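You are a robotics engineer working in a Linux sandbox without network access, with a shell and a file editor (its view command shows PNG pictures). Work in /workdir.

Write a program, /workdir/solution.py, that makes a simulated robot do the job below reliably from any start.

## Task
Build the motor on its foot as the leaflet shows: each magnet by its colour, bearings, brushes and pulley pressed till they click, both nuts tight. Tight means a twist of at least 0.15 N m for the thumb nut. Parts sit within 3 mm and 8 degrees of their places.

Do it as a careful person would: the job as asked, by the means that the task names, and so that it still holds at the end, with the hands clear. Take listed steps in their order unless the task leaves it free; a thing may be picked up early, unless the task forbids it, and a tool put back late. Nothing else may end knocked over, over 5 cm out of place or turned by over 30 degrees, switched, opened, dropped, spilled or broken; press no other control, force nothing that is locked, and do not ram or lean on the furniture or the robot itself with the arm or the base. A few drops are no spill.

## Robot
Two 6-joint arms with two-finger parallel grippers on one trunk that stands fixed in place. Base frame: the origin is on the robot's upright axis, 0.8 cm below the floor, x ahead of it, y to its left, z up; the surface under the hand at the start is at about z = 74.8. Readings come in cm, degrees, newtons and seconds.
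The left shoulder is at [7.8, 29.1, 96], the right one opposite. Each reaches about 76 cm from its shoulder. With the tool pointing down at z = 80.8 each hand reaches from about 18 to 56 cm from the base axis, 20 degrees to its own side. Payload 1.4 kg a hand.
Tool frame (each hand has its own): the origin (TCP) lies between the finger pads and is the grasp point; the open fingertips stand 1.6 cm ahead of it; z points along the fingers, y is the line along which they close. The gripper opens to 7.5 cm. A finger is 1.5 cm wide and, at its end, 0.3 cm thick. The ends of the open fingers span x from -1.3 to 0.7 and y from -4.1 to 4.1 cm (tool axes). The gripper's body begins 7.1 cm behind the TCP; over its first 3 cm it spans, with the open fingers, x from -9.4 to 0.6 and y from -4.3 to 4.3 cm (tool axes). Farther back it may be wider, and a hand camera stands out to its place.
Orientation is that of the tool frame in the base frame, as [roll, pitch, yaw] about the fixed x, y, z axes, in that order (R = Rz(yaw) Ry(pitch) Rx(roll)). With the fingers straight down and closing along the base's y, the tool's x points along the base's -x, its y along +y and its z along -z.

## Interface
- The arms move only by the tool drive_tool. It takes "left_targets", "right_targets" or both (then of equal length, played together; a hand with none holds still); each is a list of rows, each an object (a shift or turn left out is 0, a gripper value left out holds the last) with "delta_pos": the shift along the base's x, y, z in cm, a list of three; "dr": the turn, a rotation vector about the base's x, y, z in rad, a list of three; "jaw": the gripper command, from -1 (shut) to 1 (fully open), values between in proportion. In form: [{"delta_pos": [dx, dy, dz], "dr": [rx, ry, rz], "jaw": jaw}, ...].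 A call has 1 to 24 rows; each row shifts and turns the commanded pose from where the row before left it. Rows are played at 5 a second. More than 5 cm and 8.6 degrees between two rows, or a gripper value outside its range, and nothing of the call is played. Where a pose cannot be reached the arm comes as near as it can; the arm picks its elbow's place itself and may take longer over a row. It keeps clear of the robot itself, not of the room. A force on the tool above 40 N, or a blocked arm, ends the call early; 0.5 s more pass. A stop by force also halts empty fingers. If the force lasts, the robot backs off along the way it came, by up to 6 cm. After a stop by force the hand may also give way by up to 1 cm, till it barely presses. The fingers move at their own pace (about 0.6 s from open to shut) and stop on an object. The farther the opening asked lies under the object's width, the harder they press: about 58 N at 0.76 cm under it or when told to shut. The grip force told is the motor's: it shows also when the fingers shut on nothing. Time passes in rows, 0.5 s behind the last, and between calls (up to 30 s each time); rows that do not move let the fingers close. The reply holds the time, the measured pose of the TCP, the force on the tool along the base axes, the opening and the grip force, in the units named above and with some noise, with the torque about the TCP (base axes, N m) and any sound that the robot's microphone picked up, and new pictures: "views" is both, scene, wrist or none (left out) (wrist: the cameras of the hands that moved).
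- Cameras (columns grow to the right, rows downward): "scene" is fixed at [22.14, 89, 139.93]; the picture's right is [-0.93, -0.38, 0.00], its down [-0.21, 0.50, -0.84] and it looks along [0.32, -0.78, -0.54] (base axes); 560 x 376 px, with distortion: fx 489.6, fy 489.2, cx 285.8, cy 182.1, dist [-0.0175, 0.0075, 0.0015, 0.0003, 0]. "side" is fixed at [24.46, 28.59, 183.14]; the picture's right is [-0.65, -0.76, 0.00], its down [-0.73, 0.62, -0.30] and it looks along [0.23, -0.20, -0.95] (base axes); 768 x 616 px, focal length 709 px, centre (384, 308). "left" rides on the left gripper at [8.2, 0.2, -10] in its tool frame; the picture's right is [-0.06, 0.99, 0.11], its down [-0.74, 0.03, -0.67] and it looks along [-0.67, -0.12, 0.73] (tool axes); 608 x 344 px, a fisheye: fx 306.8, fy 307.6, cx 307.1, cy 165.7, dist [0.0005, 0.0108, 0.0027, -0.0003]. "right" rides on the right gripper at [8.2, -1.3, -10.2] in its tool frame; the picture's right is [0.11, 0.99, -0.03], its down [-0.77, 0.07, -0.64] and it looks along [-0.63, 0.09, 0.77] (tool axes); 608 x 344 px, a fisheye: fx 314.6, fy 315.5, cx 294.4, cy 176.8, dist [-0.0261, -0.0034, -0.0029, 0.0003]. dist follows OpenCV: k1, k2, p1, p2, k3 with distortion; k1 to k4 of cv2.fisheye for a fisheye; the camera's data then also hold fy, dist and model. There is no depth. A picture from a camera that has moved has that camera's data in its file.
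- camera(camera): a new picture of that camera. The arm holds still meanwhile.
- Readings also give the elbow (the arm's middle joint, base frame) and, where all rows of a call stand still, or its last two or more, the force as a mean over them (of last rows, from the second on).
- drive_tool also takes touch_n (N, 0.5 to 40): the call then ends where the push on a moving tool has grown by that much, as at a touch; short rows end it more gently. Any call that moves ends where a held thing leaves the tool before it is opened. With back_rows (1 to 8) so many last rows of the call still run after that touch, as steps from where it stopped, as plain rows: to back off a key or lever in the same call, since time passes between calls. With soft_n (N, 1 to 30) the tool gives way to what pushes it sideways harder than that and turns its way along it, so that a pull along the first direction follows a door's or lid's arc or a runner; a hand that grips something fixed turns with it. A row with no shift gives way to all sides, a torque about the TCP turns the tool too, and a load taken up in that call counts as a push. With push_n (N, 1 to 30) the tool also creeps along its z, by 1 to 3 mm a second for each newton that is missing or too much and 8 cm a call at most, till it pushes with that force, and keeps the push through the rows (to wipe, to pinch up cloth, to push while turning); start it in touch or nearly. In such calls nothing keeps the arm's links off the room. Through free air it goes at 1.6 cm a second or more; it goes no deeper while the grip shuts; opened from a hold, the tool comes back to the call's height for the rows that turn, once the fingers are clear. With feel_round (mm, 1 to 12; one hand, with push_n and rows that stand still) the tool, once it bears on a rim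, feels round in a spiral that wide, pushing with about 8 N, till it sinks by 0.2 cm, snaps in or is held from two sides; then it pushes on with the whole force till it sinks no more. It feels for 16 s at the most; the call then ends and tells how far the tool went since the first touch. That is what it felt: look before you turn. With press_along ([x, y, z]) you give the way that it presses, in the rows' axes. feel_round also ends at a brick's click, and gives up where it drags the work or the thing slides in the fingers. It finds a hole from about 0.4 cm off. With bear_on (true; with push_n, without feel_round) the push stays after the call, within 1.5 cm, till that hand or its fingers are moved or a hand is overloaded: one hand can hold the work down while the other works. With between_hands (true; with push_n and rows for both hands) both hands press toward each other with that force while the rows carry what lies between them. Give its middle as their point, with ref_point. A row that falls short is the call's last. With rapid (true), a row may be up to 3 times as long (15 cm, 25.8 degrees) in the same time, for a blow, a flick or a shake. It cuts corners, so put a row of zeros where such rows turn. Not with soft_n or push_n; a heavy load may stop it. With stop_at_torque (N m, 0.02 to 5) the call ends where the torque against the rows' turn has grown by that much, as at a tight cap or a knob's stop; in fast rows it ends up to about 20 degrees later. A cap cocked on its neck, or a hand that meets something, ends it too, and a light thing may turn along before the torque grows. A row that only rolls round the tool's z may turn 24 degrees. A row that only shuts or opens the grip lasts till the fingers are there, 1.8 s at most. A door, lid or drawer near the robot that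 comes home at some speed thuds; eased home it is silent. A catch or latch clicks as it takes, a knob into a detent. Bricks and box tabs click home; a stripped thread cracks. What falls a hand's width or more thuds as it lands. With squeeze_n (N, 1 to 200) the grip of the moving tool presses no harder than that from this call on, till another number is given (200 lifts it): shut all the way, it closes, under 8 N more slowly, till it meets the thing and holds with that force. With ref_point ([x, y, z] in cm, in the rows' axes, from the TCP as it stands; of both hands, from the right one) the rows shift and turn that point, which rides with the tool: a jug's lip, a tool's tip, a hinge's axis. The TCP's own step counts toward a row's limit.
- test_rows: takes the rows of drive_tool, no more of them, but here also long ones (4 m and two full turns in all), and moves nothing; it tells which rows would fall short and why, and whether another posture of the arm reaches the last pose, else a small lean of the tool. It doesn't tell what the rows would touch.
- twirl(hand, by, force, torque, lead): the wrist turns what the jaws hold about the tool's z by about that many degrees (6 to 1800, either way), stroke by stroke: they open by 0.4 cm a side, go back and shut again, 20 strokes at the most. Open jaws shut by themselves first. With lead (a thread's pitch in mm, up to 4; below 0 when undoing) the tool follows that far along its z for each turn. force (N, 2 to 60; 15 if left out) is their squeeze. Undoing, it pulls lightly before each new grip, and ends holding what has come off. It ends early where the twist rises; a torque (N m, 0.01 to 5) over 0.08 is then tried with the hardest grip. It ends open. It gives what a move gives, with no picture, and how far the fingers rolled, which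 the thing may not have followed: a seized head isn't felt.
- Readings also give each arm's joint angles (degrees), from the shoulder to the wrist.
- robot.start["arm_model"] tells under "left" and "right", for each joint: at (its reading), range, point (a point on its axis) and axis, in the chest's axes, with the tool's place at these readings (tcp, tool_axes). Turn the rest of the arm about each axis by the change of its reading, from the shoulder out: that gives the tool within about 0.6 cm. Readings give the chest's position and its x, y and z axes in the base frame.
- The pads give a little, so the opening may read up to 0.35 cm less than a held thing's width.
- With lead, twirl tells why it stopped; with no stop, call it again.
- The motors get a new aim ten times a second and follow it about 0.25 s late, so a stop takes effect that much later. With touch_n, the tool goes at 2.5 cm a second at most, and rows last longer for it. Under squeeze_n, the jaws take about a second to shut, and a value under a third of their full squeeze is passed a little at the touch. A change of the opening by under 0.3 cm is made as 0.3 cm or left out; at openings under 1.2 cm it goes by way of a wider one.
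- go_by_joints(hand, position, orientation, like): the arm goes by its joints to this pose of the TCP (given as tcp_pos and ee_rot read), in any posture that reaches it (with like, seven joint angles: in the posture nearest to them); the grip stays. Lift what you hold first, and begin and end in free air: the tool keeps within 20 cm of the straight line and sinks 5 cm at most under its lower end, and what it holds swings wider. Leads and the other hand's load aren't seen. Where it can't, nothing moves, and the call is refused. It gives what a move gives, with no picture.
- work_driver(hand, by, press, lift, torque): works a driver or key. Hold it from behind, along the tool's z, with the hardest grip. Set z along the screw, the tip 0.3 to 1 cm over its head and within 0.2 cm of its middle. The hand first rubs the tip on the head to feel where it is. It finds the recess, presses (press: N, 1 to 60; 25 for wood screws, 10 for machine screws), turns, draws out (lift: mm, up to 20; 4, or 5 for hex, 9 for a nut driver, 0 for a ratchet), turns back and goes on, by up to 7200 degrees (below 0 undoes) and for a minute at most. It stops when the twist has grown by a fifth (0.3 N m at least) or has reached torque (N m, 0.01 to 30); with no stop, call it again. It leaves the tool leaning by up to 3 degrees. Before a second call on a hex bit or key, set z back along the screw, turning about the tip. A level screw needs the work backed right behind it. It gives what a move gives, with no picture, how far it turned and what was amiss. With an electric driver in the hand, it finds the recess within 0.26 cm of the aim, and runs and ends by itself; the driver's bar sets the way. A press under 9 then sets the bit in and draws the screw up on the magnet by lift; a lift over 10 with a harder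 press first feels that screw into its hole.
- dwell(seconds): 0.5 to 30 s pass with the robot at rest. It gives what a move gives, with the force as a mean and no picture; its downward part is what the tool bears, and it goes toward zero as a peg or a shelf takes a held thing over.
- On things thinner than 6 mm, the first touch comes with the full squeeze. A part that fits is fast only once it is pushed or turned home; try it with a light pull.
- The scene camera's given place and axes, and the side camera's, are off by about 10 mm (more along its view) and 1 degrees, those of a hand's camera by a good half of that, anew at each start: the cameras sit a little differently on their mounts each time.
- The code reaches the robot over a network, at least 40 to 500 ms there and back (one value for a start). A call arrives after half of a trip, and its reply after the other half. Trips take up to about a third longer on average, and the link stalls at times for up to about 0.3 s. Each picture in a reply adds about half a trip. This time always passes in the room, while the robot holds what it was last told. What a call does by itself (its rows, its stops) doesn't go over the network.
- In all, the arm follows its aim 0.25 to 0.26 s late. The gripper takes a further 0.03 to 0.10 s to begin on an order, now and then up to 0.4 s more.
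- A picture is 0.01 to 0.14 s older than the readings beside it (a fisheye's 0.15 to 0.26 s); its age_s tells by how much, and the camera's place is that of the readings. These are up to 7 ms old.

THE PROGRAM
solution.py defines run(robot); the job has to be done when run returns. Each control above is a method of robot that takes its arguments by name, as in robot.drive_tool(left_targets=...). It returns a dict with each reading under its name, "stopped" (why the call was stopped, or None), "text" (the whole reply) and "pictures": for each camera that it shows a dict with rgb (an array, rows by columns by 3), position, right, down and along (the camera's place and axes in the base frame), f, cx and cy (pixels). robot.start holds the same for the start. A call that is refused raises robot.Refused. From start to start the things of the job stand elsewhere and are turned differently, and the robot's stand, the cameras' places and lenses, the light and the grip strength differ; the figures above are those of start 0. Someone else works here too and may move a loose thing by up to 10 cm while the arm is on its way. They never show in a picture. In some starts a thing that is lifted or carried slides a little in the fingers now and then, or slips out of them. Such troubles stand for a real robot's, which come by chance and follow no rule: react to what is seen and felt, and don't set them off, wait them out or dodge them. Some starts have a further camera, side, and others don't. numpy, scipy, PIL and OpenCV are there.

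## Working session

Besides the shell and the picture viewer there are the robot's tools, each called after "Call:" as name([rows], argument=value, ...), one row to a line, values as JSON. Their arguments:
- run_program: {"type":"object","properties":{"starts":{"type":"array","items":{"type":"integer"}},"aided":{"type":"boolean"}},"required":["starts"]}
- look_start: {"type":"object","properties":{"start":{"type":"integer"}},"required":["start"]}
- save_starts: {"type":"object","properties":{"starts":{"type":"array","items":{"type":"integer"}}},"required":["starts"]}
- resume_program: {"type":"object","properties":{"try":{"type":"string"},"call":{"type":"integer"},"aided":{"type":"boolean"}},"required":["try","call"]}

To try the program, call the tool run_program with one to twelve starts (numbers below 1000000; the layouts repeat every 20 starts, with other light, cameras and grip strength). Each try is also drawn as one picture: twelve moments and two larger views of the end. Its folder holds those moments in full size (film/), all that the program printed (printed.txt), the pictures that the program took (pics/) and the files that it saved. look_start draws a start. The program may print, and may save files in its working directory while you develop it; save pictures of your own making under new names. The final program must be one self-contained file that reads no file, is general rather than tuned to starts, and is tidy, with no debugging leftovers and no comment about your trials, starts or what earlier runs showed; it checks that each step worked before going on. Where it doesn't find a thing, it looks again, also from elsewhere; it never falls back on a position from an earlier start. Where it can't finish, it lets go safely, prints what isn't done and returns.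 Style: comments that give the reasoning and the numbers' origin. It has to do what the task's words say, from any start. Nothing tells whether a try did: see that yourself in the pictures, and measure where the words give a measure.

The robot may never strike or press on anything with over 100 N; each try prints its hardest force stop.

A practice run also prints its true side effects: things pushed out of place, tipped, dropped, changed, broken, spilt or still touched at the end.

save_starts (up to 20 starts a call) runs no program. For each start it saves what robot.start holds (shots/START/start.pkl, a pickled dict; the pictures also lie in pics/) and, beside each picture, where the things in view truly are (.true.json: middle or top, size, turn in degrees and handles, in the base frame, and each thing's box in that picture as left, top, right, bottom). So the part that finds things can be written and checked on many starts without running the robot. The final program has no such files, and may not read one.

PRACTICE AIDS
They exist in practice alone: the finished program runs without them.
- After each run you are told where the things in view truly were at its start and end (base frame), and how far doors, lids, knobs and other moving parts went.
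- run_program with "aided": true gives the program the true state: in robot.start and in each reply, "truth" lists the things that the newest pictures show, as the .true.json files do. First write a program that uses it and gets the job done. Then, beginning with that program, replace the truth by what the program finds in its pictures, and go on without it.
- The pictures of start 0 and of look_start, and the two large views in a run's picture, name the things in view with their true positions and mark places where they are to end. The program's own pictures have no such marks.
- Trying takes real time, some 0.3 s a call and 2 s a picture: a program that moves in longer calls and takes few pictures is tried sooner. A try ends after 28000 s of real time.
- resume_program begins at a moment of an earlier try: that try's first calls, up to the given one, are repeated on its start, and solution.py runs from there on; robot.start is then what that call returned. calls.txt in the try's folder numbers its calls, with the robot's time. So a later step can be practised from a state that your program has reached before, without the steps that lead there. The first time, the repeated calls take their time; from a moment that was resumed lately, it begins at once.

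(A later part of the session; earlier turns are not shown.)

```bash
cd /workdir; cat src/k_fitter.py src/i_watch.py src/g_room.py
```

```text
# ---------------------------------------------------------------- guiding a part to its place

class Fitter(Worker):
    def tie(self, view):
        """Fits the motor's edges in a view, within what is doubtful of the view's own pose."""
        copies, lever = [body.at(body.T) for body in self.motor], np.eye(6)
        lever[3:, :3] = np.cross(np.eye(3), view.T[:3, 3] - copies[0].middle())
        doubt = lever @ np.linalg.inv(view.information) @ lever.T * 4 + spread(0.1, 0.04) ** 2
        return Fit(copies, [view], np.linalg.cholesky(doubt), self.room.without(*self.motor), 3 - view.sure, not view.sure, zoom=0.0)

    def look_at_motor(self, arm, shaken=0.0):
        """A view whose pose is tied to the motor's edges, so that errors of the table's map drop out.

        If the hand may have shaken the motor by some cm, or its edges are missed, the motor is first found anew.
        """
        view = self.look(arm)
        fit = self.tie(view)
        if view.sure and (shaken or fit.support < 0.27):
            bases = [on_table(8 * shift, shift) for shift in (max(shaken, 0.05), 0.35, 1.2)]
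            wide = widening_fit(self.motor, [view], bases, self.room.without(*self.motor), 0.3)
            if np.abs(wide.twist * [6, 6, 6, 1, 1, 1]).max() > 0.1 or wide.support < 0.27:
                say("  motor moved", wide.twist[2:5] * [57, 1, 1], "sup %.2f %.2f" % (fit.support, wide.support), wide.count, view.patches)
            fit = self.tie(view)
        if fit.support < 0.17 and fit.count > 60:
            self.views = [view]
            snap(self, "lost")
            raise Failure("the motor isn't where it was")
        view.T, view.fit = inverse(fit.change) @ view.T, fit
        arm.believe(view.T @ inverse(arm.mount))
        return view

    def find_motor(self):
        """Finds the foot anew, with all that is on it, and measures the kit's size from close by."""
        foot, others = self.motor[0], self.room.without(*self.motor)
        views = self.look_round(foot.T[:3, 3])
        if not views:
            raise Failure("there is no room to look at the motor")
        for found in Finder(self.room, views, others, foot.T[:3, 3]).collect(["foot"], self.scale):
            change = found.T @ inverse(foot.T)
            for body in self.motor:
                body.T = change @ body.T
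        fit = Fit(self.motor, views, on_table(2, 0.2), others)
        say("motor at", foot.T[:2, 3], "%.0f" % signed_angle(np.eye(3)[0], foot.T[:3, 0], UP), "sup %.2f size %.3f %.3f" % (fit.support, self.scale, fit.size), tr("foot"))
        if fit.support < 0.25:
            raise Failure("the motor isn't found")
        if len(self.motor) == 1:
            self.scale *= fit.size
            for body in self.room.bodies:
                body.scale = self.scale

    def watch(self, arm, bodies, point, known, reach):
        """A view that adds to the known ones. Should it put the motor elsewhere, these go along."""
        q, before = best_outlook(self.room, arm, bodies, point, known, self.rng, reach), self.motor[0].T
        if q is not None:
            self.go(arm, q, OPEN)
        new = self.look_at_motor(arm)
        for view in known:
            view.T = self.motor[0].T @ inverse(before) @ view.T
            if view.arm is not arm:
                view.arm.believe(view.T @ inverse(view.arm.mount))
        return new

    def aim(self, arm, goal, point, care):
        """Sets the held part so that the shoulder alone lowers it to the pose goal(). Returns how high above that it is."""
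        inside, tilt = apply(arm.hold, point), 1.0 if arm.held.shape.radius > 4 else 2.0
        for patience in (0.8, 1.1, 1.4, 1.8, 2.4, np.inf):
            T = goal()
            if is_round(arm.held):
                T = T @ pose(about(UP, signed_angle(T[:3, 0], arm.held.T[:3, 0], T[:3, 2])))
            T, way = T @ inverse(arm.hold), arm.sinking(inside) / arm.sinking(inside)[2]
            miss, askew = apply(arm.tool(), inside) - apply(T, inside), np.degrees(difference(arm.tool(), T)[:3])
            height, before = miss[2], arm.q
            if max(np.linalg.norm(miss - way * height) / care, np.linalg.norm(askew) / tilt, abs(height - 0.5) / 0.2) < patience:
                break
            if height < 0.15 or np.linalg.norm(miss - way * 0.45) > 0.5:
                arm.follow(arm.line(shifted(T, 1.3 * UP), shifted(T, 0.5 * way)), 0.6, free=height > 0.15)
            else:
                arm.trim(shifted(T, way * np.clip(height, 0.35, 0.6)), inside, across=care, along=0.2, tilt=tilt, tries=2)
            if arm.q is before:
                break
            self.look_at_motor(arm)
        say("  aimed", patience, miss - way * height, "h %.2f" % height, askew)
        return height

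    def sight(self, arm, target, point):
        """Measures, with both cameras, the held part and the loose part that it is to go onto."""
        body, reach = arm.held, max(3.0, arm.held.shape.radius)
        views, loose = [self.look_at_motor(arm, 0.05)], [body] + [target] * (target.kind == "armature" and self.sway > 0.3)
        for _ in range(2):
            views.append(self.watch(arm.other, [body, target], apply(body.T, point), views, reach))
            vague = max(np.linalg.inv(insights(self.room, views, each, apply(body.T, point), reach))[:2, :2].trace() for each in loose) ** 0.5
            say("  vague %.3f" % vague)
            if vague < 0.08:
                break
        if target.kind == "armature":
            if self.sway < 1:
                target.T = pose(None, self.motor[0].world([0, 0, self.motor[0].local(target.T[:3, 3])[2]]))
            basis = spread((self.sway, self.sway, 0), (0.02 * self.sway, 0.02 * self.sway, 0.05))
            fit = Fit([target], views, basis, self.room.without(target), rounds=4, pivot=target.T[:3, 3])
            say("  armature", fit.twist * [57, 57, 57, 1, 1, 1], "sup %.2f" % fit.support, target.T[:2, 2] * 57)
        self.measure_hold(arm, views)
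        self.views = views

    def offer(self, arm, gate, target, point=(0, 0, 0), care=0.04):
        """Measures and aims the held part above the pose gate(), and lowers it by 7 mm more than it takes to get there."""
        arm.follow(arm.line(*(shifted(gate() @ inverse(arm.hold), height * UP) for height in (1.3, 0.7))), 0.8)
        self.sight(arm, target, point)
        self.lower(arm, self.aim(arm, gate, point, care) + 0.7, apply(arm.hold, point))

    def enter(self, arm, gate, target, depth, seat=None):
        """Leads the held part into an opening, and on to a seat if there is one; gate() is its pose at the mouth."""
        def is_in():
            self.look_at_motor(arm, 0.1)
            sunk = gate()[:3, 3] - arm.held.T[:3, 3]
            say("  enter", shift, "at", -sunk)
            return sunk[2] > depth and np.linalg.norm(sunk[:2]) < 0.6

        for shift in ((0, 0), (0, 0), (0.09, 0), (-0.09, 0), (0, 0.09), (0, -0.09)):
            self.offer(arm, lambda: shifted(gate(), [*shift, 0]), target)
            snap(self, arm.held.kind)
            if not is_in():
                arm.wiggle()
                if not is_in():
                    continue
            if seat is None or self.sink(arm, seat) < 0.5:
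                return
        raise Failure(f"the {arm.held.kind} doesn't go in")

    def sink(self, arm, seat):
        """Slides the held part down its guide to a pose; returns how far above that it ends."""
        for binding in (False, True, True):
            self.slide(arm, (seat[2, 3] - arm.held.T[2, 3] - 0.25) * UP, 0.5, free=False)
            if binding:
                arm.wiggle()
            self.look_at_motor(arm, 0.1)
            height = arm.held.T[2, 3] - seat[2, 3]
            say("  sunk to", arm.held.T[:3, 3] - seat[:3, 3])
            if height < 0.25:
                break
        return height

    def bear_down(self, arm, point, most=32):
        """Pushes down, harder and harder, at a point of the tool till something snaps home."""
        arm.push_point, touch, clicks = point, arm.q, arm.clicks
        before = apply(arm.tool(), point)
        try:
            for force in range(5, most + 1, 3):
                if arm.play([touch] * 3, push=-force * UP) or arm.clicks > clicks:
                    break
            say("  press", force, arm.force, apply(arm.tool(), point) - before)
            arm.grip()
        finally:
            arm.push_point = TIP

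    def press(self, body, height, opening):
        """Presses down on a part's top with the fingertips till something clicks."""
        tools = downward(body.world([0, 0, height]), np.arange(-180, 180, 5))
        costs = np.array([rating(self.room, arm, tools, opening, body) + travel(arm, arm.kin.solve(tools)[0]) / 10 for arm in self.arms])
        if np.isinf(costs.min()):
            raise Failure(f"no hand can press the {body.kind}")
        side, k = np.unravel_index(costs.argmin(), costs.shape)
        arm, T = self.arms[side], tools[k]
        if travel(arm, arm.kin.solve(T)[0]) > 8:
            self.go(arm, shifted(T, 1.5 * UP), opening)
        arm.grip(opening)
        arm.follow(arm.line(shifted(T, 1.3 * UP), shifted(T, 0.5 * UP)), 0.8)
        self.look_at_motor(arm)
        way = arm.sinking(TIP) / arm.sinking(TIP)[2]
        arm.trim(shifted(T, 0.4 * way), across=0.07, along=0.2)
        self.lower(arm, (arm.tool() - T)[2, 3] + 0.3)
        say("  touch at", apply(arm.tool(), TIP) - apply(T, TIP))
        self.bear_down(arm, TIP)
        self.slide(arm, 2 * UP)

    def click_home(self, body, seat, clicks, height, opening):
        """Presses on a part that stands in its seat's mouth till there are more clicks, and counts it to the motor."""
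        body.T = shifted(seat(), 0.15 * UP)
        for _ in range(3):
            if self.clicks() <= clicks:
                self.press(body, height, opening)
        if self.clicks() <= clicks:
            raise Failure(f"the {body.kind} doesn't click")
        body.T = seat()
        self.motor.append(body)

    def clicks(self):
        return sum(arm.clicks for arm in self.arms)

    def verify(self, arm, body, seat):
        """Sees with both cameras that a part which was let go sits in its place, and counts it to the motor."""
        for fresh in (False, True):
            body.T, views = seat, []
            for each in (arm, arm.other):
                views.append(self.watch(each, [body], body.middle(), views, body.shape.radius) if fresh else self.look_at_motor(each))
            fit = widening_fit([body], views, (spread(1.5, 0.12), spread(5, 0.5)), self.room.without(body), 0.3)
            miss = fit.twist @ np.kron(np.eye(2), seat[:3, :3])
            self.views = views
            snap(self, "done" + body.kind)
            say("CHECK", body.kind, miss * [57, 57, 57, 1, 1, 1], "sup %.2f" % fit.support, fit.count, tr(body.kind))
            if fit.support > 0.2 and np.linalg.norm(miss[3:]) < 0.3 and np.linalg.norm(miss[:3 - is_round(body)]) < math.radians(8):
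                self.motor.append(body)
                return
        if fit.support < 0.25:
            self.forget(body)
        raise Failure(f"the {body.kind} doesn't sit in its place")


# ---------------------------------------------------------------- choosing where to look from

class Outlook:
    """What a hand's camera would see from a tool pose."""
    project = View.project

    def __init__(self, arm, tool, width):
        self.lens, self.T = arm.lens, tool @ arm.mount
        self.hands = lambda: ((tool, width), (arm.other.tool(), arm.other.width))


def insight(view, body, others, point, reach):
    """How well (an inverse covariance) a body's edges round a point tell its place in a view."""
    eye = view.T[:3, 3]
    points, directions = body.edges(eye)
    near = np.linalg.norm(points - point, axis=1) < reach
    points, directions = points[near], directions[near]
    seen = unhidden(view, points, [b for b in others if b is not body])
    across = unit(np.cross(points[seen] - eye, directions[seen])) * view.lens.focal[0] / np.linalg.norm(point - eye)
    return across.T @ across / (20 + len(across)) / 0.3 ** 2


def outlooks(room, arm, point, rng, near=21, far=35, count=9000):
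    """Joint angles, well clear of everything, from which the arm's camera has a point in its picture."""
    azimuth, height = rng.uniform(0, 2 * math.pi, count), np.radians(rng.uniform(15, 70, count))
    along = np.c_[np.cos(azimuth) * np.cos(height), np.sin(azimuth) * np.cos(height), -np.sin(height)]
    right = unit(np.cross(UP, along))
    # The point is to lie in the half of the picture that the fingers leave free.
    aside = Rotation.from_euler("ZYX", rng.uniform([-170, -34, -19], [170, 34, -3], (count, 3)), degrees=True).as_matrix()
    cameras = np.tile(np.eye(4), (count, 1, 1))
    cameras[:, :3, :3] = np.stack([right, np.cross(along, right), along], -1) @ aside
    cameras[:, :3, 3] = point - along * rng.uniform(near, far, (count, 1))
    q, margins = arm.kin.solve(cameras @ inverse(arm.mount))
    q = q[margins > 6]
    for every in (6, 1):
        balls = arm_balls(arm, q, OPEN)[:, ::-every]
        q = q[(room.gaps(balls).min(1) > 2.2) & (room.arm_gaps(arm, balls).min(1) > 1.5)]
    return q


def travel(arm, q):
    """About how many cm the hand moves on the way to joint angles."""
    return np.linalg.norm((q - arm.angles()) * LEVERS, axis=-1)


def insights(room, views, body, point, reach):
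    return sum((insight(view, body, room.bodies, point, reach) for view in views), np.eye(3) / 0.3 ** 2)


def best_outlook(room, arm, bodies, point, known, rng, reach):
    """Where an arm's camera adds most to what the known views tell of the bodies' places round a point."""
    before = [insights(room, known, body, point, reach) for body in bodies]

    def doubt(q):
        view = Outlook(arm, arm.kin.forward(q), OPEN)
        return sum(np.trace(np.linalg.inv(H + insight(view, body, room.bodies, point, reach))) for body, H in zip(bodies, before))

    here = arm.angles()
    found = [(doubt(q) * (1 + travel(arm, q) / 150), q) for q in outlooks(room, arm, point, rng)[:70]]
    if arm.width > OPEN - 0.5 and room.arm_gaps(arm, arm_balls(arm, here, OPEN)).min() > 1.0:
        found.append((0.8 * doubt(here), None))
    if not found:
        raise Failure("there is no room to look")
    return min(found, key=lambda pair: pair[0])[1]


# ---------------------------------------------------------------- keeping clear

def finger_balls():
    """Balls (x, y, z, radius) that fill one finger, its pad at y = 0."""
    balls = []
    for z, radius in ((1.42, .18), (1.0, .2), (0.5, .24), (-0.1, .3), (-0.8, .37), (-1.6, .5), (-2.6, .7), (-4.2, 1.0), (-5.7, 1.25), (-7.0, 1.2)):
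        back = np.interp(z, (-3.7, -3.4, -2.2, 1.6), (-9.4, -7.4, -3.8, -0.57))
        count = int((0.66 - back - 2 * radius) / (1.7 * radius)) + 2
        balls += [[x, radius, z, radius] for x in np.linspace(back + radius, 0.66 - radius, count)]
    return np.array(balls)


def string_of_balls(a, b, radius):
    return np.c_[np.linspace(a, b, int(np.linalg.norm(np.subtract(b, a)) / (1.5 * radius)) + 2)] @ np.eye(3, 4) + [0, 0, 0, radius]


FINGER_BALLS = finger_balls()
PALM_BALLS = np.vstack([string_of_balls([x, -3.3, -8.0], [x, 3.3, -8.0], 1.25) for x in np.linspace(-8.3, -0.5, 5)]
                       + [string_of_balls([-4.4, 0, -11], [-4.4, 0, -17], 3.7)])
LEVERS = np.array([0.8, 0.8, 0.6, 0.35, 0.3, 0.2])                    # cm that a degree of each joint moves the hand
SHELF = np.array([[-30.0, -43.0, 60.0], [18.0, 43.0, 90.0]])         # the robot's own stand, in front of its trunk


def placed(T, balls):
    centres = balls[..., :3] @ np.swapaxes(T[..., :3, :3], -1, -2) + T[..., None, :3, 3]
    return np.concatenate([centres, np.broadcast_to(balls[..., 3:], centres.shape[:-1] + (1,))], -1)


def hand_balls(arm):
    camera = apply(arm.mount, [0, 0, -1.3])
    return np.vstack([FINGER_BALLS, FINGER_BALLS * [1, -1, 1, 1], PALM_BALLS, string_of_balls([0, 0, -12.5], camera, 1.0), [*camera, 1.8]])


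def body_balls(body):
    """Points on a body's hull, about a centimetre apart, as balls without size."""
    corners = body.shape.corners
    corners = corners[np.unique((corners / 0.9).round(), axis=0, return_index=True)[1]]
    return body.world(corners) @ np.eye(3, 4)


def arm_balls(arm, q, width, loaded=True):
    kin, links, hand = arm.kin, arm.kin.links(q), hand_balls(arm)
    if loaded and arm.held:
        hand = np.vstack([hand, body_balls(arm.held.at(arm.hold))])
    slide = np.zeros_like(hand)
    slide[:2 * len(FINGER_BALLS), 1] = np.repeat([0.5, -0.5], len(FINGER_BALLS))
    hand = hand + np.multiply.outer(width, slide)
    return np.concatenate([placed(links[5] @ kin.tool0, hand),
                           placed(links[3], string_of_balls(kin.points[3], kin.points[4] + [2.5, 0, 0], 3.8)),
                           placed(links[2], string_of_balls(kin.points[2] + [2, 0, 4], kin.points[3], 4.2))], -2)


class Room:
    """All that the arms have to keep clear of."""
    ARM_GAP = 3.0                      # nearer than this, the robot refuses to bring its arms together

    def __init__(self, table):
        self.table, self.bodies = table, []
        self.accounted = np.zeros(MAP_SIZE[::-1], bool)
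        self.open = np.full(MAP_SIZE[::-1], 50, np.float32)     # cm to the nearest unknown thing, for each map cell

    def map_unknown(self):
        """Where no picture shows bare table and no known body hides it, something unknown may stand."""
        unseen = self.table.weight == 0
        cells = self.table.points(np.stack(np.meshgrid(*map(np.arange, MAP_SIZE)), -1))
        for body in self.bodies:
            self.accounted |= body.distance(cells + 0.5 * UP) < 1.5
        unseen &= ~self.accounted & ((cells[..., 0] > 40) | (np.abs(cells[..., 1]) > 58))
        unseen = cv2.morphologyEx(unseen.astype(np.uint8), cv2.MORPH_OPEN, disc(2 * GRID))
        self.open = (cv2.distanceTransform(1 - unseen, cv2.DIST_L2, 5) - cv2.distanceTransform(unseen, cv2.DIST_L2, 5)) / GRID + 0.5

    def without(self, *bodies):
        return [body for body in self.bodies if body not in bodies]

    def gaps(self, balls, skip=()):
        """How far each ball is from the table, the robot's stand, the unknown things and the bodies."""
        points, radii = balls[..., :3].reshape(-1, 3), balls[..., 3].ravel()
        height = points[:, 2] - self.table.z
        # Unknown things count as 25 cm high. Ahead of the robot stands the leaflet, which leans back by some 40 degrees.
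        base = points[:, :2] - np.outer(0.5 * height * np.clip((60 - np.abs(points[:, 1])) / 5, 0, 1), [1, 0])
        unknown = np.maximum(sample(self.open, (base - MAP_LOW) * GRID) + 0.15 * height, height - 25)
        shelf = np.linalg.norm(points - np.clip(points, *SHELF), axis=1)
        gaps = np.minimum(np.minimum(height, shelf), unknown) - radii
        for body in self.without(*skip):
            offset = points - body.middle()
            near = np.flatnonzero(np.einsum("ij,ij->i", offset, offset) < (body.shape.radius * body.scale + radii + 2.5) ** 2)
            if len(near):
                gaps[near] = np.minimum(gaps[near], body.distance(points[near], 6) - radii[near])
        return gaps.reshape(balls.shape[:-1])

    def arm_gaps(self, arm, balls):
        other = arm_balls(arm.other, arm.other.angles(), arm.other.width)
        other = other[(other[:, 3] > 1.5) | (np.arange(len(other)) % 4 == 0)]
        return (cdist(balls[..., :3].reshape(-1, 3), other[:, :3]) - other[:, 3]).min(1).reshape(balls.shape[:-1]) - balls[..., 3] - self.ARM_GAP

    def route(self, arm, goal, width):
        """Corners of a short way through free air to the joint angles goal, or None."""
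        start, skip = arm.angles(), (arm.held,)
        width = max(width, arm.width)

        def gaps(balls):
            return np.minimum(self.gaps(balls, skip), self.arm_gaps(arm, balls) + 1.5)

        ends = arm_balls(arm, np.array([start, goal]), width)
        end_gaps = gaps(ends).min(1, keepdims=True)

        def clear(a, b):
            travel = np.linalg.norm(np.diff(arm_balls(arm, np.linspace(a, b, 4), width), axis=0), axis=-1).sum(0).max()
            path = np.linspace(a, b, int(travel / 1.5) + 2)
            for part in (path[2::5], path):
                balls = arm_balls(arm, part, width)
                # 2 cm of room cover the arm's lag; near its ends a way only has to be gaining room.
                need = (end_gaps - 0.3 + 0.05 * np.linalg.norm(balls[:, None] - ends, axis=-1)).min(1)
                if len(part) and (gaps(balls) < np.minimum(need, 2.0)).any():
                    return False
            return True

        if clear(start, goal):
            return [goal]
        rng = np.random.default_rng(0)

        def stations(q):
            T = arm.kin.forward(q)
            lifted, margins = arm.kin.solve([shifted(T, way * far) for way in (UP, -T[:3, 2]) for far in (3, 6, 10, 15)])
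            found = [*lifted[margins > 3], *(q - [0, back, 0, 0, 0, 0] for back in (4, 9, 15, 24))]
            found += [q + (HOME - q) * rng.uniform(0, 1, 6) * [rng.uniform(), 1, 1, 1, 1, 1] for _ in range(14)]
            return [q] + [s for s in found if clear(q, s)]

        def length(*corners):
            return np.linalg.norm(np.diff(corners, axis=0) * LEVERS, axis=1).sum()

        for a, b in sorted(itertools.product(stations(start), stations(goal)), key=lambda pair: length(start, *pair, goal))[1:]:
            if clear(a, b):
                return [q for q in (a, b) if q is not start and q is not goal] + [goal]
        return None
```

```bash
cd /workdir; cat src/c_arm.py src/i_find.py
```

```text
# ---------------------------------------------------------------- arms

# Degrees that a joint stays behind its command for friction, unloaded and for each N m it bears, and half its gear play.
FRICTION = np.array([[0.4, 0.55, 0.58, 0.75, 0.75, 0.85], [0, 0.11, 0.06, 0.28, 0, 0]])
PLAY = np.array([0.17, 0.08, 0.05, 0.1, 0.13, 0.16])
# N m that a motor gives for each degree between command and reading.
STIFFNESS = np.radians([80.0, 80.0, 80.0, 10.0, 10.0, 10.0])
# Degrees that the two bending wrist joints sag, unread, under the level hand's weight.
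SAG = (0.8, 0.35)
OPEN = 7.5
TIP, CORNER = np.array([[0.03, 0.0, 1.6], [0.63, 0.0, 1.6]])       # the middle of the fingers' ends, and their corner on the camera's side
WORKING = np.array([20.0, 35, 100, 45, 90, 0])
HOME = np.array([-20.0, 8, 98, 74, 90, 0])


class Failure(Exception):
    """A step didn't work; the caller looks again and tries anew."""


class Arm:
    def __init__(self, robot, side):
        self.robot, self.side = robot, side
        self.kin = Kinematics(robot.start, side)
        picture = robot.start["pictures"][side]
        self.lens = Lens(picture)
        self.read(robot.start)
        self.stated_mount = inverse(self.reading) @ stated_pose(picture)
        self.mount = self.stated_mount
        self.offset, self.residue, self.slack = np.zeros(6), np.zeros(6), np.zeros(6)
        self.command, self.friction = self.q.copy(), FRICTION
        self.lag_doubt = np.diag(np.r_[0.3 * FRICTION.ravel(), np.zeros(7)] ** 2)
        self.push, self.push_point = np.zeros(3), TIP
        self.other = self.held = self.hold = self.grasp = None
        self.clicks = 0

    def read(self, reply):
        side = self.side
        turn = Rotation.from_euler("xyz", reply[side + "_ee_rot"], degrees=True).as_matrix()
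        self.reading = pose(turn, reply[side + "_tcp_pos"])
        self.q = self.kin.refine(np.array(reply[side + "_joint angles"])[list(self.kin.JOINTS)], self.reading)
        self.width = reply[side + "_grip_width"]
        self.force = np.array(reply.get(side + "_mean force", reply[side + "_contact_force"]))
        self.torque = np.array(reply[side + "_wrist_torque"])
        self.reply = reply

    def bend(self, q):
        """What the true joint angles have beyond the motors' readings q."""
        pitch, swing = math.radians(180 - q[1] - q[2] - q[3]), math.radians(90 - q[4])
        return self.offset + [0, 0, 0, SAG[0] * math.sin(pitch), SAG[1] * math.sin(swing) * math.cos(pitch), 0]

    def angles(self):
        return self.q + self.bend(self.q) - self.slack + self.residue

    def tool(self):
        return self.kin.forward(self.angles())

    def loads(self, q):
        """A row of ones, and one of the N m that the arm's own weight puts on each joint."""
        moments = np.sin(np.radians([q[1], q[1] + q[2] - 13, 180 - q[1] - q[2] - q[3]])) * [7.7, 4.8, 1.3]
        return np.abs([np.ones(6), [0, moments.sum(), moments[1:].sum(), moments[2], 0, 0]])

    def band(self, q):
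        return (self.friction * self.loads(q)).sum(0)

    def strain(self, q, force):
        """How far the commands must lie beyond the joints for the hand to exert a force at its push point."""
        return self.kin.jacobian(q, apply(self.kin.forward(q), self.push_point))[3:].T @ force / 100 / STIFFNESS

    def play(self, commands, jaw=None, push=None, **options):
        """Plays joint commands as rows, while the hand's force goes over to push. Returns why it stopped early, or None."""
        push = self.push if push is None else np.array(push, float)
        for first in range(0, len(commands), 24):
            part = np.array([self.command, *commands[first:first + 24]])
            strains = [self.strain(q, force) for q, force in zip(part, np.linspace(self.push, push, len(part)))]
            twists = [difference(b, a) for a, b in itertools.pairwise(self.kin.forward(part + strains))]
            rows = [{"delta_pos": twist[3:].tolist(), "dr": twist[:3].tolist()} for twist in twists]
            if jaw is not None:
                rows[0]["jaw"] = float(np.clip(2 * jaw / OPEN - 1, -1, 1))
            before = self.q
            self.read(self.robot.drive_tool(**{self.side + "_targets": rows}, **options))
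            self.clicks += str(self.reply.get("heard")).count("snap") - str(self.reply.get("heard")).count("pop")
            stopped = self.reply["stopped"] or ("out of reach" if "out of reach" in self.reply["text"] else None)
            # Each link trails its motor, by up to the play, on the side from which the motor last came.
            came_from = before - self.slack
            for command in () if stopped else part[1:]:
                came_from = np.where(np.abs(command - part[-1]) > 2 * self.band(self.q) + 0.6, command, came_from)
            self.slack = np.clip(self.q - came_from, -PLAY, PLAY)
            # After a stop the robot goes on from where it has got to.
            self.command, self.push = (self.q.copy(), 0 * push) if stopped else (part[-1], push)
            if self.held and self.width < self.grasp.width - 0.6:
                raise Failure(f"the {self.held.kind} slipped out")
            if stopped:
                return stopped
        return None

    def steps(self, corners, step):
        """Joint commands along a polyline from the present command, at most `step` cm of tool travel apart."""
        out, last = [], self.command
        for corner in corners:
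            J = max((self.kin.jacobian(q) @ np.radians(corner - last) for q in (last, (last + corner) / 2, corner)),
                    key=lambda twist: np.linalg.norm(twist[3:]))
            count = int(max(np.linalg.norm(J[3:]) / step, np.linalg.norm(J[:3]) * 36 / step,
                            np.abs(corner - last).max() * 0.5 / step)) + 1
            out += [last + (corner - last) * (i + 1) / count for i in range(count)]
            last = corner
        return out

    def follow(self, corners, step=3.0, free=True, **options):
        """Goes through sets of true joint angles; each command leads its joint by the friction band and the play."""
        start, motor, slack, way, lead = self.q, self.q, self.slack, np.zeros(6), []
        for corner in corners:
            goal = corner - self.bend(corner) - self.residue
            moves = np.abs(goal + slack - motor) > 0.1
            turned = np.where(moves, np.sign(goal + slack - motor), way)
            if (turned != way).any():
                lead.append(motor + turned * self.band(motor))
            way, slack = turned, np.where(moves, turned * PLAY, slack)
            motor = np.where(moves, goal + slack, motor)
            lead.append(motor + way * self.band(motor))
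        commands = [self.command] + self.steps(lead, step)
        # The last step is eased out, so that no joint overshoots.
        ending = [commands[-1] + (commands[-2] - commands[-1]) * share for share in (0.35, 0.08, 0)]
        stopped = self.play(commands[1:-1] + ending, **options)
        if free and not stopped:
            self.learn_lag(np.where(np.abs(self.q - start) > 0.15, way, 0))
        return stopped

    def learn_lag(self, way):
        """A joint that has just moved rests one band behind its command.

        A Kalman filter shares out what differs among the friction, the commanded pose's slow drift and the load's weight.
        """
        offsets = np.c_[np.degrees(np.linalg.inv(self.kin.jacobian(self.q))), self.strain(self.q, UP)]
        H = np.hstack([*map(np.diag, way * self.loads(self.q)), offsets])[way != 0]
        error = (self.command - self.q - way * self.band(self.q))[way != 0]
        P = self.lag_doubt + np.diag(np.repeat([0, 1e-4, 0.012, 0], [12, 3, 3, 1]) ** 2)
        gain = P @ H.T @ np.linalg.inv(H @ P @ H.T + np.diag(0.25 ** 2 + 0.3 * error ** 2))
        step, self.lag_doubt = gain @ error, P - gain @ H @ P
        self.friction = self.friction + step[:12].reshape(2, 6)
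        self.command, self.push = self.command - offsets @ step[12:], self.push + step[18] * UP

    def expect_weight(self, doubt):
        self.lag_doubt[18], self.lag_doubt[:, 18], self.lag_doubt[18, 18] = 0, 0, doubt ** 2

    def line(self, *poses):
        """Joint angles along the straight ways from the tool's pose through the given ones."""
        way = []
        for a, b in itertools.pairwise((self.tool(), *poses)):
            twist = difference(b, a)
            count = int(max(np.linalg.norm(twist[3:]) / 2.0, np.linalg.norm(twist[:3]) / 0.1)) + 1
            way += [moved(a, twist * (i + 1) / count) for i in range(count)]
        corners, margins = self.kin.solve(way)
        if margins.min() < 1:
            raise Failure("a straight move leaves the arm's reach")
        return list(corners)

    def grip(self, opening=None):
        """Sets the opening, and takes off whatever force the hand exerts, by 5 N a row at most."""
        self.expect_weight(0)
        self.play(self.steps([self.q], 2.0) + [self.q] * (int(np.linalg.norm(self.push) / 5) + 2), jaw=opening, push=np.zeros(3))

    def wiggle(self, reach=0.15):
        """Rubs the held part over a square that reaches so many cm each way.

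        The last joint, the stiffest at the fingers, shakes it along their closing line while the wrist draws it across.
        """
        J, band = self.kin.jacobian(self.q)[3:] * math.radians(1), self.band(self.q)
        across = np.r_[0, 0, 0, np.linalg.lstsq(J[:, 3:5], np.cross(UP, self.reading[:3, 1]) * reach, rcond=None)[0], 0]
        drift = np.outer(np.interp(range(1, 24), [0, 6, 17, 23], [0, 1, -1, 0]), across)
        shake = np.outer(np.resize([1, 0, -1, 0], 23), np.eye(6)[5] * (band[5] + reach / np.linalg.norm(J[:, 5])))
        self.play([*self.command + shake + drift + np.sign(np.gradient(drift, axis=0)) * band, self.command])

    def nudge(self, change):
        """Turns motors by fractions of a degree: their commands creep up to where the friction lets go."""
        goal, way = self.q + change, np.sign(change)
        for lead in np.arange(-0.3, 1.2, 0.13):
            if not way.any():
                break
            self.play([goal + way * (self.band(goal) + lead)])
            way = np.where((goal - self.q) * way > 0.09, way, 0)

    def sinking(self, point):
        """How a point of the tool moves for each degree by which the shoulder alone lowers the arm."""
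        return self.kin.jacobian(self.angles(), apply(self.tool(), point))[3:, 1] * math.radians(1)

    def trim(self, T, point=TIP, across=0.12, along=0.12, tilt=2.5, tries=3):
        """Brings a point of the tool to where pose T has it, by as few joints as will do.

        The tolerances are in cm across and along the way on which the shoulder lowers it, and in degrees.
        """
        way, weight = unit(self.sinking(point)), np.eye(6) / math.radians(tilt)
        weight[3:, 3:] = np.eye(3) / across + np.outer(way, way) * (1 / along - 1 / across)
        for _ in range(tries):
            here = self.tool() @ pose(None, point)
            error = weight @ difference(T @ pose(None, point), here)
            J = weight @ self.kin.jacobian(self.angles(), here[:3, 3]) * math.radians(1)
            best, change = error @ error - 0.5, np.zeros(6)
            for used in map(np.array, list(itertools.product((0, 1), repeat=6))[1:]):
                x = np.linalg.lstsq(J * used, error, rcond=None)[0] * used
                # A joint that breaks loose jumps by some 0.15 degrees at least, and lands within about 0.1.
                x = np.sign(x) * np.maximum(np.abs(x), 0.15)
                cost = ((J @ x - error) ** 2).sum() + ((J * used * 0.1) ** 2).sum()
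                if cost < best:
                    best, change = cost, x
            if not change.any():
                break
            self.nudge(np.where(change != 0, change + np.sign(change) * PLAY - self.slack, 0))
        return apply(T, point) - apply(self.tool(), point)

    def believe(self, T):
        """Takes T, which a picture showed, for the tool's true pose."""
        self.residue = self.residue + self.kin.solve(T)[0] - self.angles()
        if self.held:
            self.held.T = T @ self.hold


# ---------------------------------------------------------------- finding the parts

# Mean and spread of each material's log brightness, red over green and green over blue, all against the table's.
COLOURS = {
    "dark": ((-0.6, 0.12, -0.21), (0.4, 0.07, 0.08)), "steel": ((-0.35, 0.1, -0.13), (0.42, 0.09, 0.08)),
    "light": ((0.25, 0.11, -0.22), (0.28, 0.06, 0.06)), "cream": ((0.22, 0.14, -0.11), (0.28, 0.05, 0.06)),
    "red": ((-0.65, 1.1, -0.13), (0.35, 0.27, 0.18)), "blue": ((-0.25, -0.36, -0.75), (0.32, 0.16, 0.18)),
    "brass": ((-0.15, 0.3, 0.48), (0.38, 0.08, 0.18)), "yellow": ((0.2, 0.3, 0.9), (0.36, 0.1, 0.25)),
    "copper": ((-0.4, 0.75, 0.4), (0.4, 0.18, 0.28)), "orange": ((0.0, 0.44, 0.02), (0.3, 0.13, 0.1)),
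    "wood": ((0.0, 0.34, 0.18), (0.4, 0.06, 0.09))}
CHANNEL = {name: k for k, name in enumerate(COLOURS)}
# The colour that gives a part away, and how many there are.
KIT = {"foot": ("dark", 1), "block": ("wood", 1), "can": ("steel", 1), "armature": ("copper", 1), "shield": ("light", 1),
       "fan": ("cream", 1), "red magnet": ("red", 1), "blue magnet": ("blue", 1), "pulley": ("dark", 1),
       "bearing": ("orange", 2), "nut": ("brass", 2), "brush": ("yellow", 2), "spacer": ("brass", 1)}

SURE, LIKELY = 0.47, 0.36              # ratings of a match, from 0 to 1; by chance things reach some 0.3


def likeness(misses):
    """Near 1 within two spreads, and a half at 2.8."""
    return 1 / (1 + ((misses ** 2).sum(-1) / 8) ** 3)


def faces(kind):
    """The ways in which a part may lie, each with the turns about the upright that look different."""
    up, over, side, back, edge = (about(axis, turn) for axis, turn in [([1, 0, 0], a) for a in (0, 180, 90, -90)] + [([0, 1, 0], 90)])
    full, half = range(0, 360, 15), range(0, 180, 15)
    return {"foot": [(up, half), (up, full[12:])], "block": [(up, half), (up, full[12:])], "shield": [(up, half), (over, half)],
            "magnet": [(side, half), (up, full), (back, half)], "brush": [(side, full), (edge, full), (up, half[::2]), (over, half[::2])],
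            "armature": [(up, [0]), (about([1, 0, 0], 68), full), (about([1, 0, 0], 108), full)], "fan": [(up, [0, 15, 30]), (over, [0])],
            "nut": [(up, [0]), (over, [0]), (side, full[::2])]}.get(kind.split()[-1], [(up, [0]), (side, half)])


class Finder:
    """Looks for parts in registered views: colour suggests places, the outline picks the pose, the edges confirm it."""
    CELL = 4                           # map cells to a cell of the search

    def __init__(self, room, views, known, near=None):
        self.table, self.views, self.known, self.near = room.table, views, [], near
        self.rejected = []
        self.cells = self.table.points(np.stack(np.meshgrid(*(np.arange(0, n, self.CELL) for n in MAP_SIZE)), -1) + 1.5)
        self.free = {view: self.unblocked(view) for view in views}
        self.maps = [self.materials(view) for view in views]
        self.votes = {height: [self.voters(view, height) for view in views] for height in (0.6, 1.8, 5.0)}
        # Parts lie in gaps of the bare table that are less than 16 cm wide; the leaflet and the room are wider.
        bare = np.pad((self.table.weight[::self.CELL, ::self.CELL] > 0).astype(np.uint8), 20)
        bare = cv2.morphologyEx(bare, cv2.MORPH_OPEN, disc(2))
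        self.on_table = cv2.morphologyEx(bare, cv2.MORPH_CLOSE, disc(16))[20:-20, 20:-20]
        if near is not None:
            self.on_table &= np.linalg.norm(self.cells - near, axis=-1) < 16
        for body in known:
            self.explain(body)

    def unblocked(self, view):
        """1 where a view shows neither its own hand nor the other arm."""
        free, other, (tool, width) = view.free, view.arm.other, view.other_hand
        balls = arm_balls(other, other.kin.solve(tool)[0], width, loaded=False)
        for offset, uv, radius in zip(balls[:, :3] - view.T[:3, 3], view.project(balls[:, :3]), balls[:, 3]):
            if unit(offset) @ view.T[:3, 2] > 0.2:
                cv2.circle(free, tuple(map(int, uv)), int((1.25 * radius + 0.3) * view.lens.focal[0] / np.linalg.norm(offset)), 0, -1)
        return free

    def materials(self, view):
        """For each pixel, in 255ths, how like each material it is, and last how unlike the table."""
        logs = np.log(blur(view.rgb.astype(np.float32), 0.6) + 8)
        tint = tints(logs) - self.table.tint[view.arm.side]
        bare = (np.abs(tint[..., 0]) < 0.06) * (np.abs(tint[..., 1]) < 0.2) * self.free[view]
        light, share = (cv2.resize(blur(cv2.resize(a.astype(np.float32), None, fx=1 / 8, fy=1 / 8, interpolation=cv2.INTER_AREA), 6), a.shape[::-1])
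                        for a in (bare * logs[..., 1], bare))
        bright = logs[..., 1] - (light + 0.01 * light.sum() / (share.sum() + 1e-6)) / (share + 0.01)
        colour = np.dstack([bright, tint @ np.linalg.inv([[-0.4, 1], [0.6, 0.3]])]).astype(np.float32)
        # The table's grain is redder than its ground, and shadows make it darker.
        thing = 1 - likeness((np.dstack([bright, tint]) - [-0.06, 0, 0.06]) / [0.13, 0.028, 0.075])
        layers = [likeness((colour - np.float32(mean)) / np.float32(width)) * thing for mean, width in COLOURS.values()]
        for metal in ("steel", "brass", "copper"):
            layers[CHANNEL[metal]] = np.maximum(layers[CHANNEL[metal]], np.clip(5 * bright - 1.1, 0, 0.5))       # it may glare
        return (255 * np.array([*layers, thing]) * self.free[view]).astype(np.uint8)

    def pixels(self, view, points):
        uv = view.project(points).round().astype(np.int32)
        return np.clip(uv[..., 1], 0, view.lens.shape[0] - 1), np.clip(uv[..., 0], 0, view.lens.shape[1] - 1)

    def voters(self, view, height):
        pixels = self.pixels(view, self.cells + height * UP)
        return pixels, self.free[view][pixels] / (1 + (np.linalg.norm(self.cells - view.T[:3, 3], axis=-1) / 45) ** 6).astype(np.float32)

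    def explain(self, body):
        """Takes a body's own pixels out of the search."""
        self.known.append(body)
        own = [CHANNEL[prism.colour] for prism in body.shape.prisms]
        for view, maps in zip(self.views, self.maps):
            mask = np.zeros(view.lens.shape, np.uint8)
            if unit(body.middle() - view.T[:3, 3]) @ view.T[:3, 2] > 0.3:
                for prism in body.shape.prisms:
                    cv2.fillConvexPoly(mask, cv2.convexHull(view.project(body.world(prism.corners())).round().astype(np.int32)), 1)
                rows, columns = cv2.dilate(mask, disc(2)).nonzero()
                maps[:, rows, columns] = maps[:, rows, columns] * (1 - maps[own][:, rows, columns].max(0) / 255)
                maps[-1, rows, columns] = 0

    def places(self, kind, count):
        """Points on the table where most views show a patch of the part's colour and size."""
        channel, radius = CHANNEL[KIT[kind][0]], np.sort(np.ptp(SHAPES[kind].box, axis=0))[1] / 2 * GRID / self.CELL
        merit = np.zeros(self.cells.shape[:2], np.float32)
        for votes in (votes for height, votes in self.votes.items() if height < SHAPES[kind].box[1, 2]):
            share = sum(maps[channel][pixels] * weight for maps, (pixels, weight) in zip(self.maps, votes)) / (sum(w for _, w in votes) + 0.1)
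            share = (share / 255) ** 2 * self.on_table
            merit = np.maximum(merit, blur(share, 0.5 * radius) - blur(share, 1.3 * radius + 1))
        found = []
        while len(found) < count and merit.max() > (0.2 * found[0][0] if found else 0.005):
            found.append((merit.max(), self.cells.reshape(-1, 3)[merit.argmax()]))
            merit[np.linalg.norm(self.cells - found[-1][1], axis=-1) < radius * self.CELL / GRID + 1] = 0
        return [place for _, place in found] + ([] if self.near is None else [self.near])

    def witnesses(self, body, count=3):
        """The views that show a place best."""
        points = body.corners()[::3] * 0.7 + 0.3 * body.middle()
        merits = [unhidden(view, points, self.known).mean() / ((view.T[:3, 3] - body.middle()) ** 2).sum() for view in self.views]
        return [k for k in np.argsort(merits)[:-count - 1:-1] if merits[k] > 0.25 * max(merits)]

    def overlap(self, body, which, shifts):
        """For each shift of the body, the share that its outline and colours have in common with what is seen there."""
        common, joint, size = np.zeros(len(shifts)), np.full(len(shifts), 5.0), 26
        for k in which:
            view, maps, eye = self.views[k], self.maps[k], self.views[k].T[:3, 3]
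            axes = np.linalg.svd((body.middle() - eye)[None])[2][1:]
            steps = np.linspace(-1, 1, size) * (np.abs((body.corners() - body.middle()) @ axes.T).max() * 1.25 + 0.25)
            points = body.middle() + np.stack(np.meshgrid(steps, steps), -1).reshape(-1, 2) @ axes
            rays = unit(points - eye)
            depths = body.entries(eye, rays)
            inside = np.isfinite(depths.min(0))
            points[inside] = eye + rays[inside] * depths.min(0)[inside, None]
            outside = cv2.distanceTransform((~inside).reshape(size, size).astype(np.uint8), cv2.DIST_L2, 3).ravel()
            seen = unhidden(view, points, self.known)
            channels = np.array([CHANNEL[prism.colour] for prism in body.shape.prisms])[depths.argmin(0)[inside & seen]]
            own, round_about = (self.pixels(view, points[chosen & seen] + shifts[:, None]) for chosen in (inside, (outside > 0) & (outside < 3.2)))
            within, beyond = (maps[(np.unique(channels)[:, None, None], *pixels)].max(0, initial=0) for pixels in (own, round_about))
            common += (0.8 * maps[(channels, *own)] + 0.2 * within).sum(1) / 255
            joint += len(channels) + (0.7 * beyond + 0.3 * maps[-1][round_about]).sum(1) / 255
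        return common / joint

    def guesses(self, kind, scale, place):
        """For each face that the part may lie on, its likeliest pose near a place, with the overlap and the views."""
        reach = 0.35 * SHAPES[kind].radius + 0.5
        shifts = np.array(list(itertools.product(*[np.linspace(-reach, reach, 11)] * 2, [0])))
        for face, turns in faces(kind):
            trials, which = [], None
            for turn in turns:
                body = Body(kind, pose(about(UP, turn) @ face), scale)
                body.T = shifted(grounded(body, place[2]), (place - body.middle()) * [1, 1, 0])
                which = which or self.witnesses(body)
                shares = self.overlap(body, which, shifts)
                trials.append((shares.max(), body.at(shifted(body.T, shifts[shares.argmax()])), which))
            yield max(trials, key=lambda trial: trial[0])

    def confirm(self, body, which, sizing=False):
        """Fits a guess to the edges, and rates it by both outline and edges."""
        views = [self.views[k] for k in which]
        basis = on_table(0 if is_round(body) and upright(body) else 7, 0.12 + 0.05 * body.shape.radius)
        for _ in range(3 * sizing):
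            body.scale *= Fit([body], views, basis, self.known, zoom=0.04).size
        fit = Fit([body], views, basis, self.known, rounds=4, zoom=0.015)
        body.info = (self.overlap(body, which, np.zeros((1, 3)))[0], fit.support)
        # A true part shows a third of its edges or more. Its plain underside has few that could be missed, so it has to fit better.
        return math.sqrt(body.info[0] * fit.support) * min(3 * fit.support, 1) * (0.8 if body.T[2, 2] < -0.7 else 1)

    def fits_in(self, body):
        inner = 0.8 * body.corners() + 0.2 * body.middle()
        return all(other.distance(inner).min() > -0.15 and np.linalg.norm(other.middle() - body.middle()) > 1.2 for other in self.known)

    def search(self, kind, scale, count):
        """Likely parts of a kind, as pairs of rating and body. Without a scale, their size is measured too."""
        places, found = self.places(kind, count + 4), []
        for block in (body for body in self.known if body.kind == "block" and body.T[2, 2] > 0 and kind == "brush"):
            places = [block.world([POCKET, 0, 0.6]), *(block.world([x, 0, 0.8]) for x in SLOTS), *(p for p in places if block.distance(p[None])[0] > 0.3)]
        for place in places:
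            guesses = list(self.guesses(kind, scale or 1.0, place))
            least = max(0.7 * max(share for share, _, _ in guesses), 0.2)
            rated = [(self.confirm(body, which, not scale), body) for share, body, which in guesses if share > least]
            found += sorted((pair for pair in rated if self.fits_in(pair[1])), key=lambda pair: pair[0])[-1:]
            if sum(merit > 0.55 for merit, _ in found) >= count:
                break
        return found

    def collect(self, wanted, scale, ratings=(SURE, LIKELY)):
        """Finds what it can of a list of kinds. Where two kinds claim one place, the better match has it."""
        wanted, found = list(wanted), []
        for least in ratings:
            rated = [pair for kind in dict.fromkeys(wanted) for pair in self.search(kind, scale, wanted.count(kind))]
            for merit, body in sorted(rated, key=lambda pair: -pair[0]):
                if merit > least and body.kind in wanted and self.fits_in(body):
                    wanted.remove(body.kind)
                    found.append(body)
                    self.explain(body)
                    body.merit = merit
                elif self.fits_in(body):
                    self.rejected.append((merit, body))
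        return found
```

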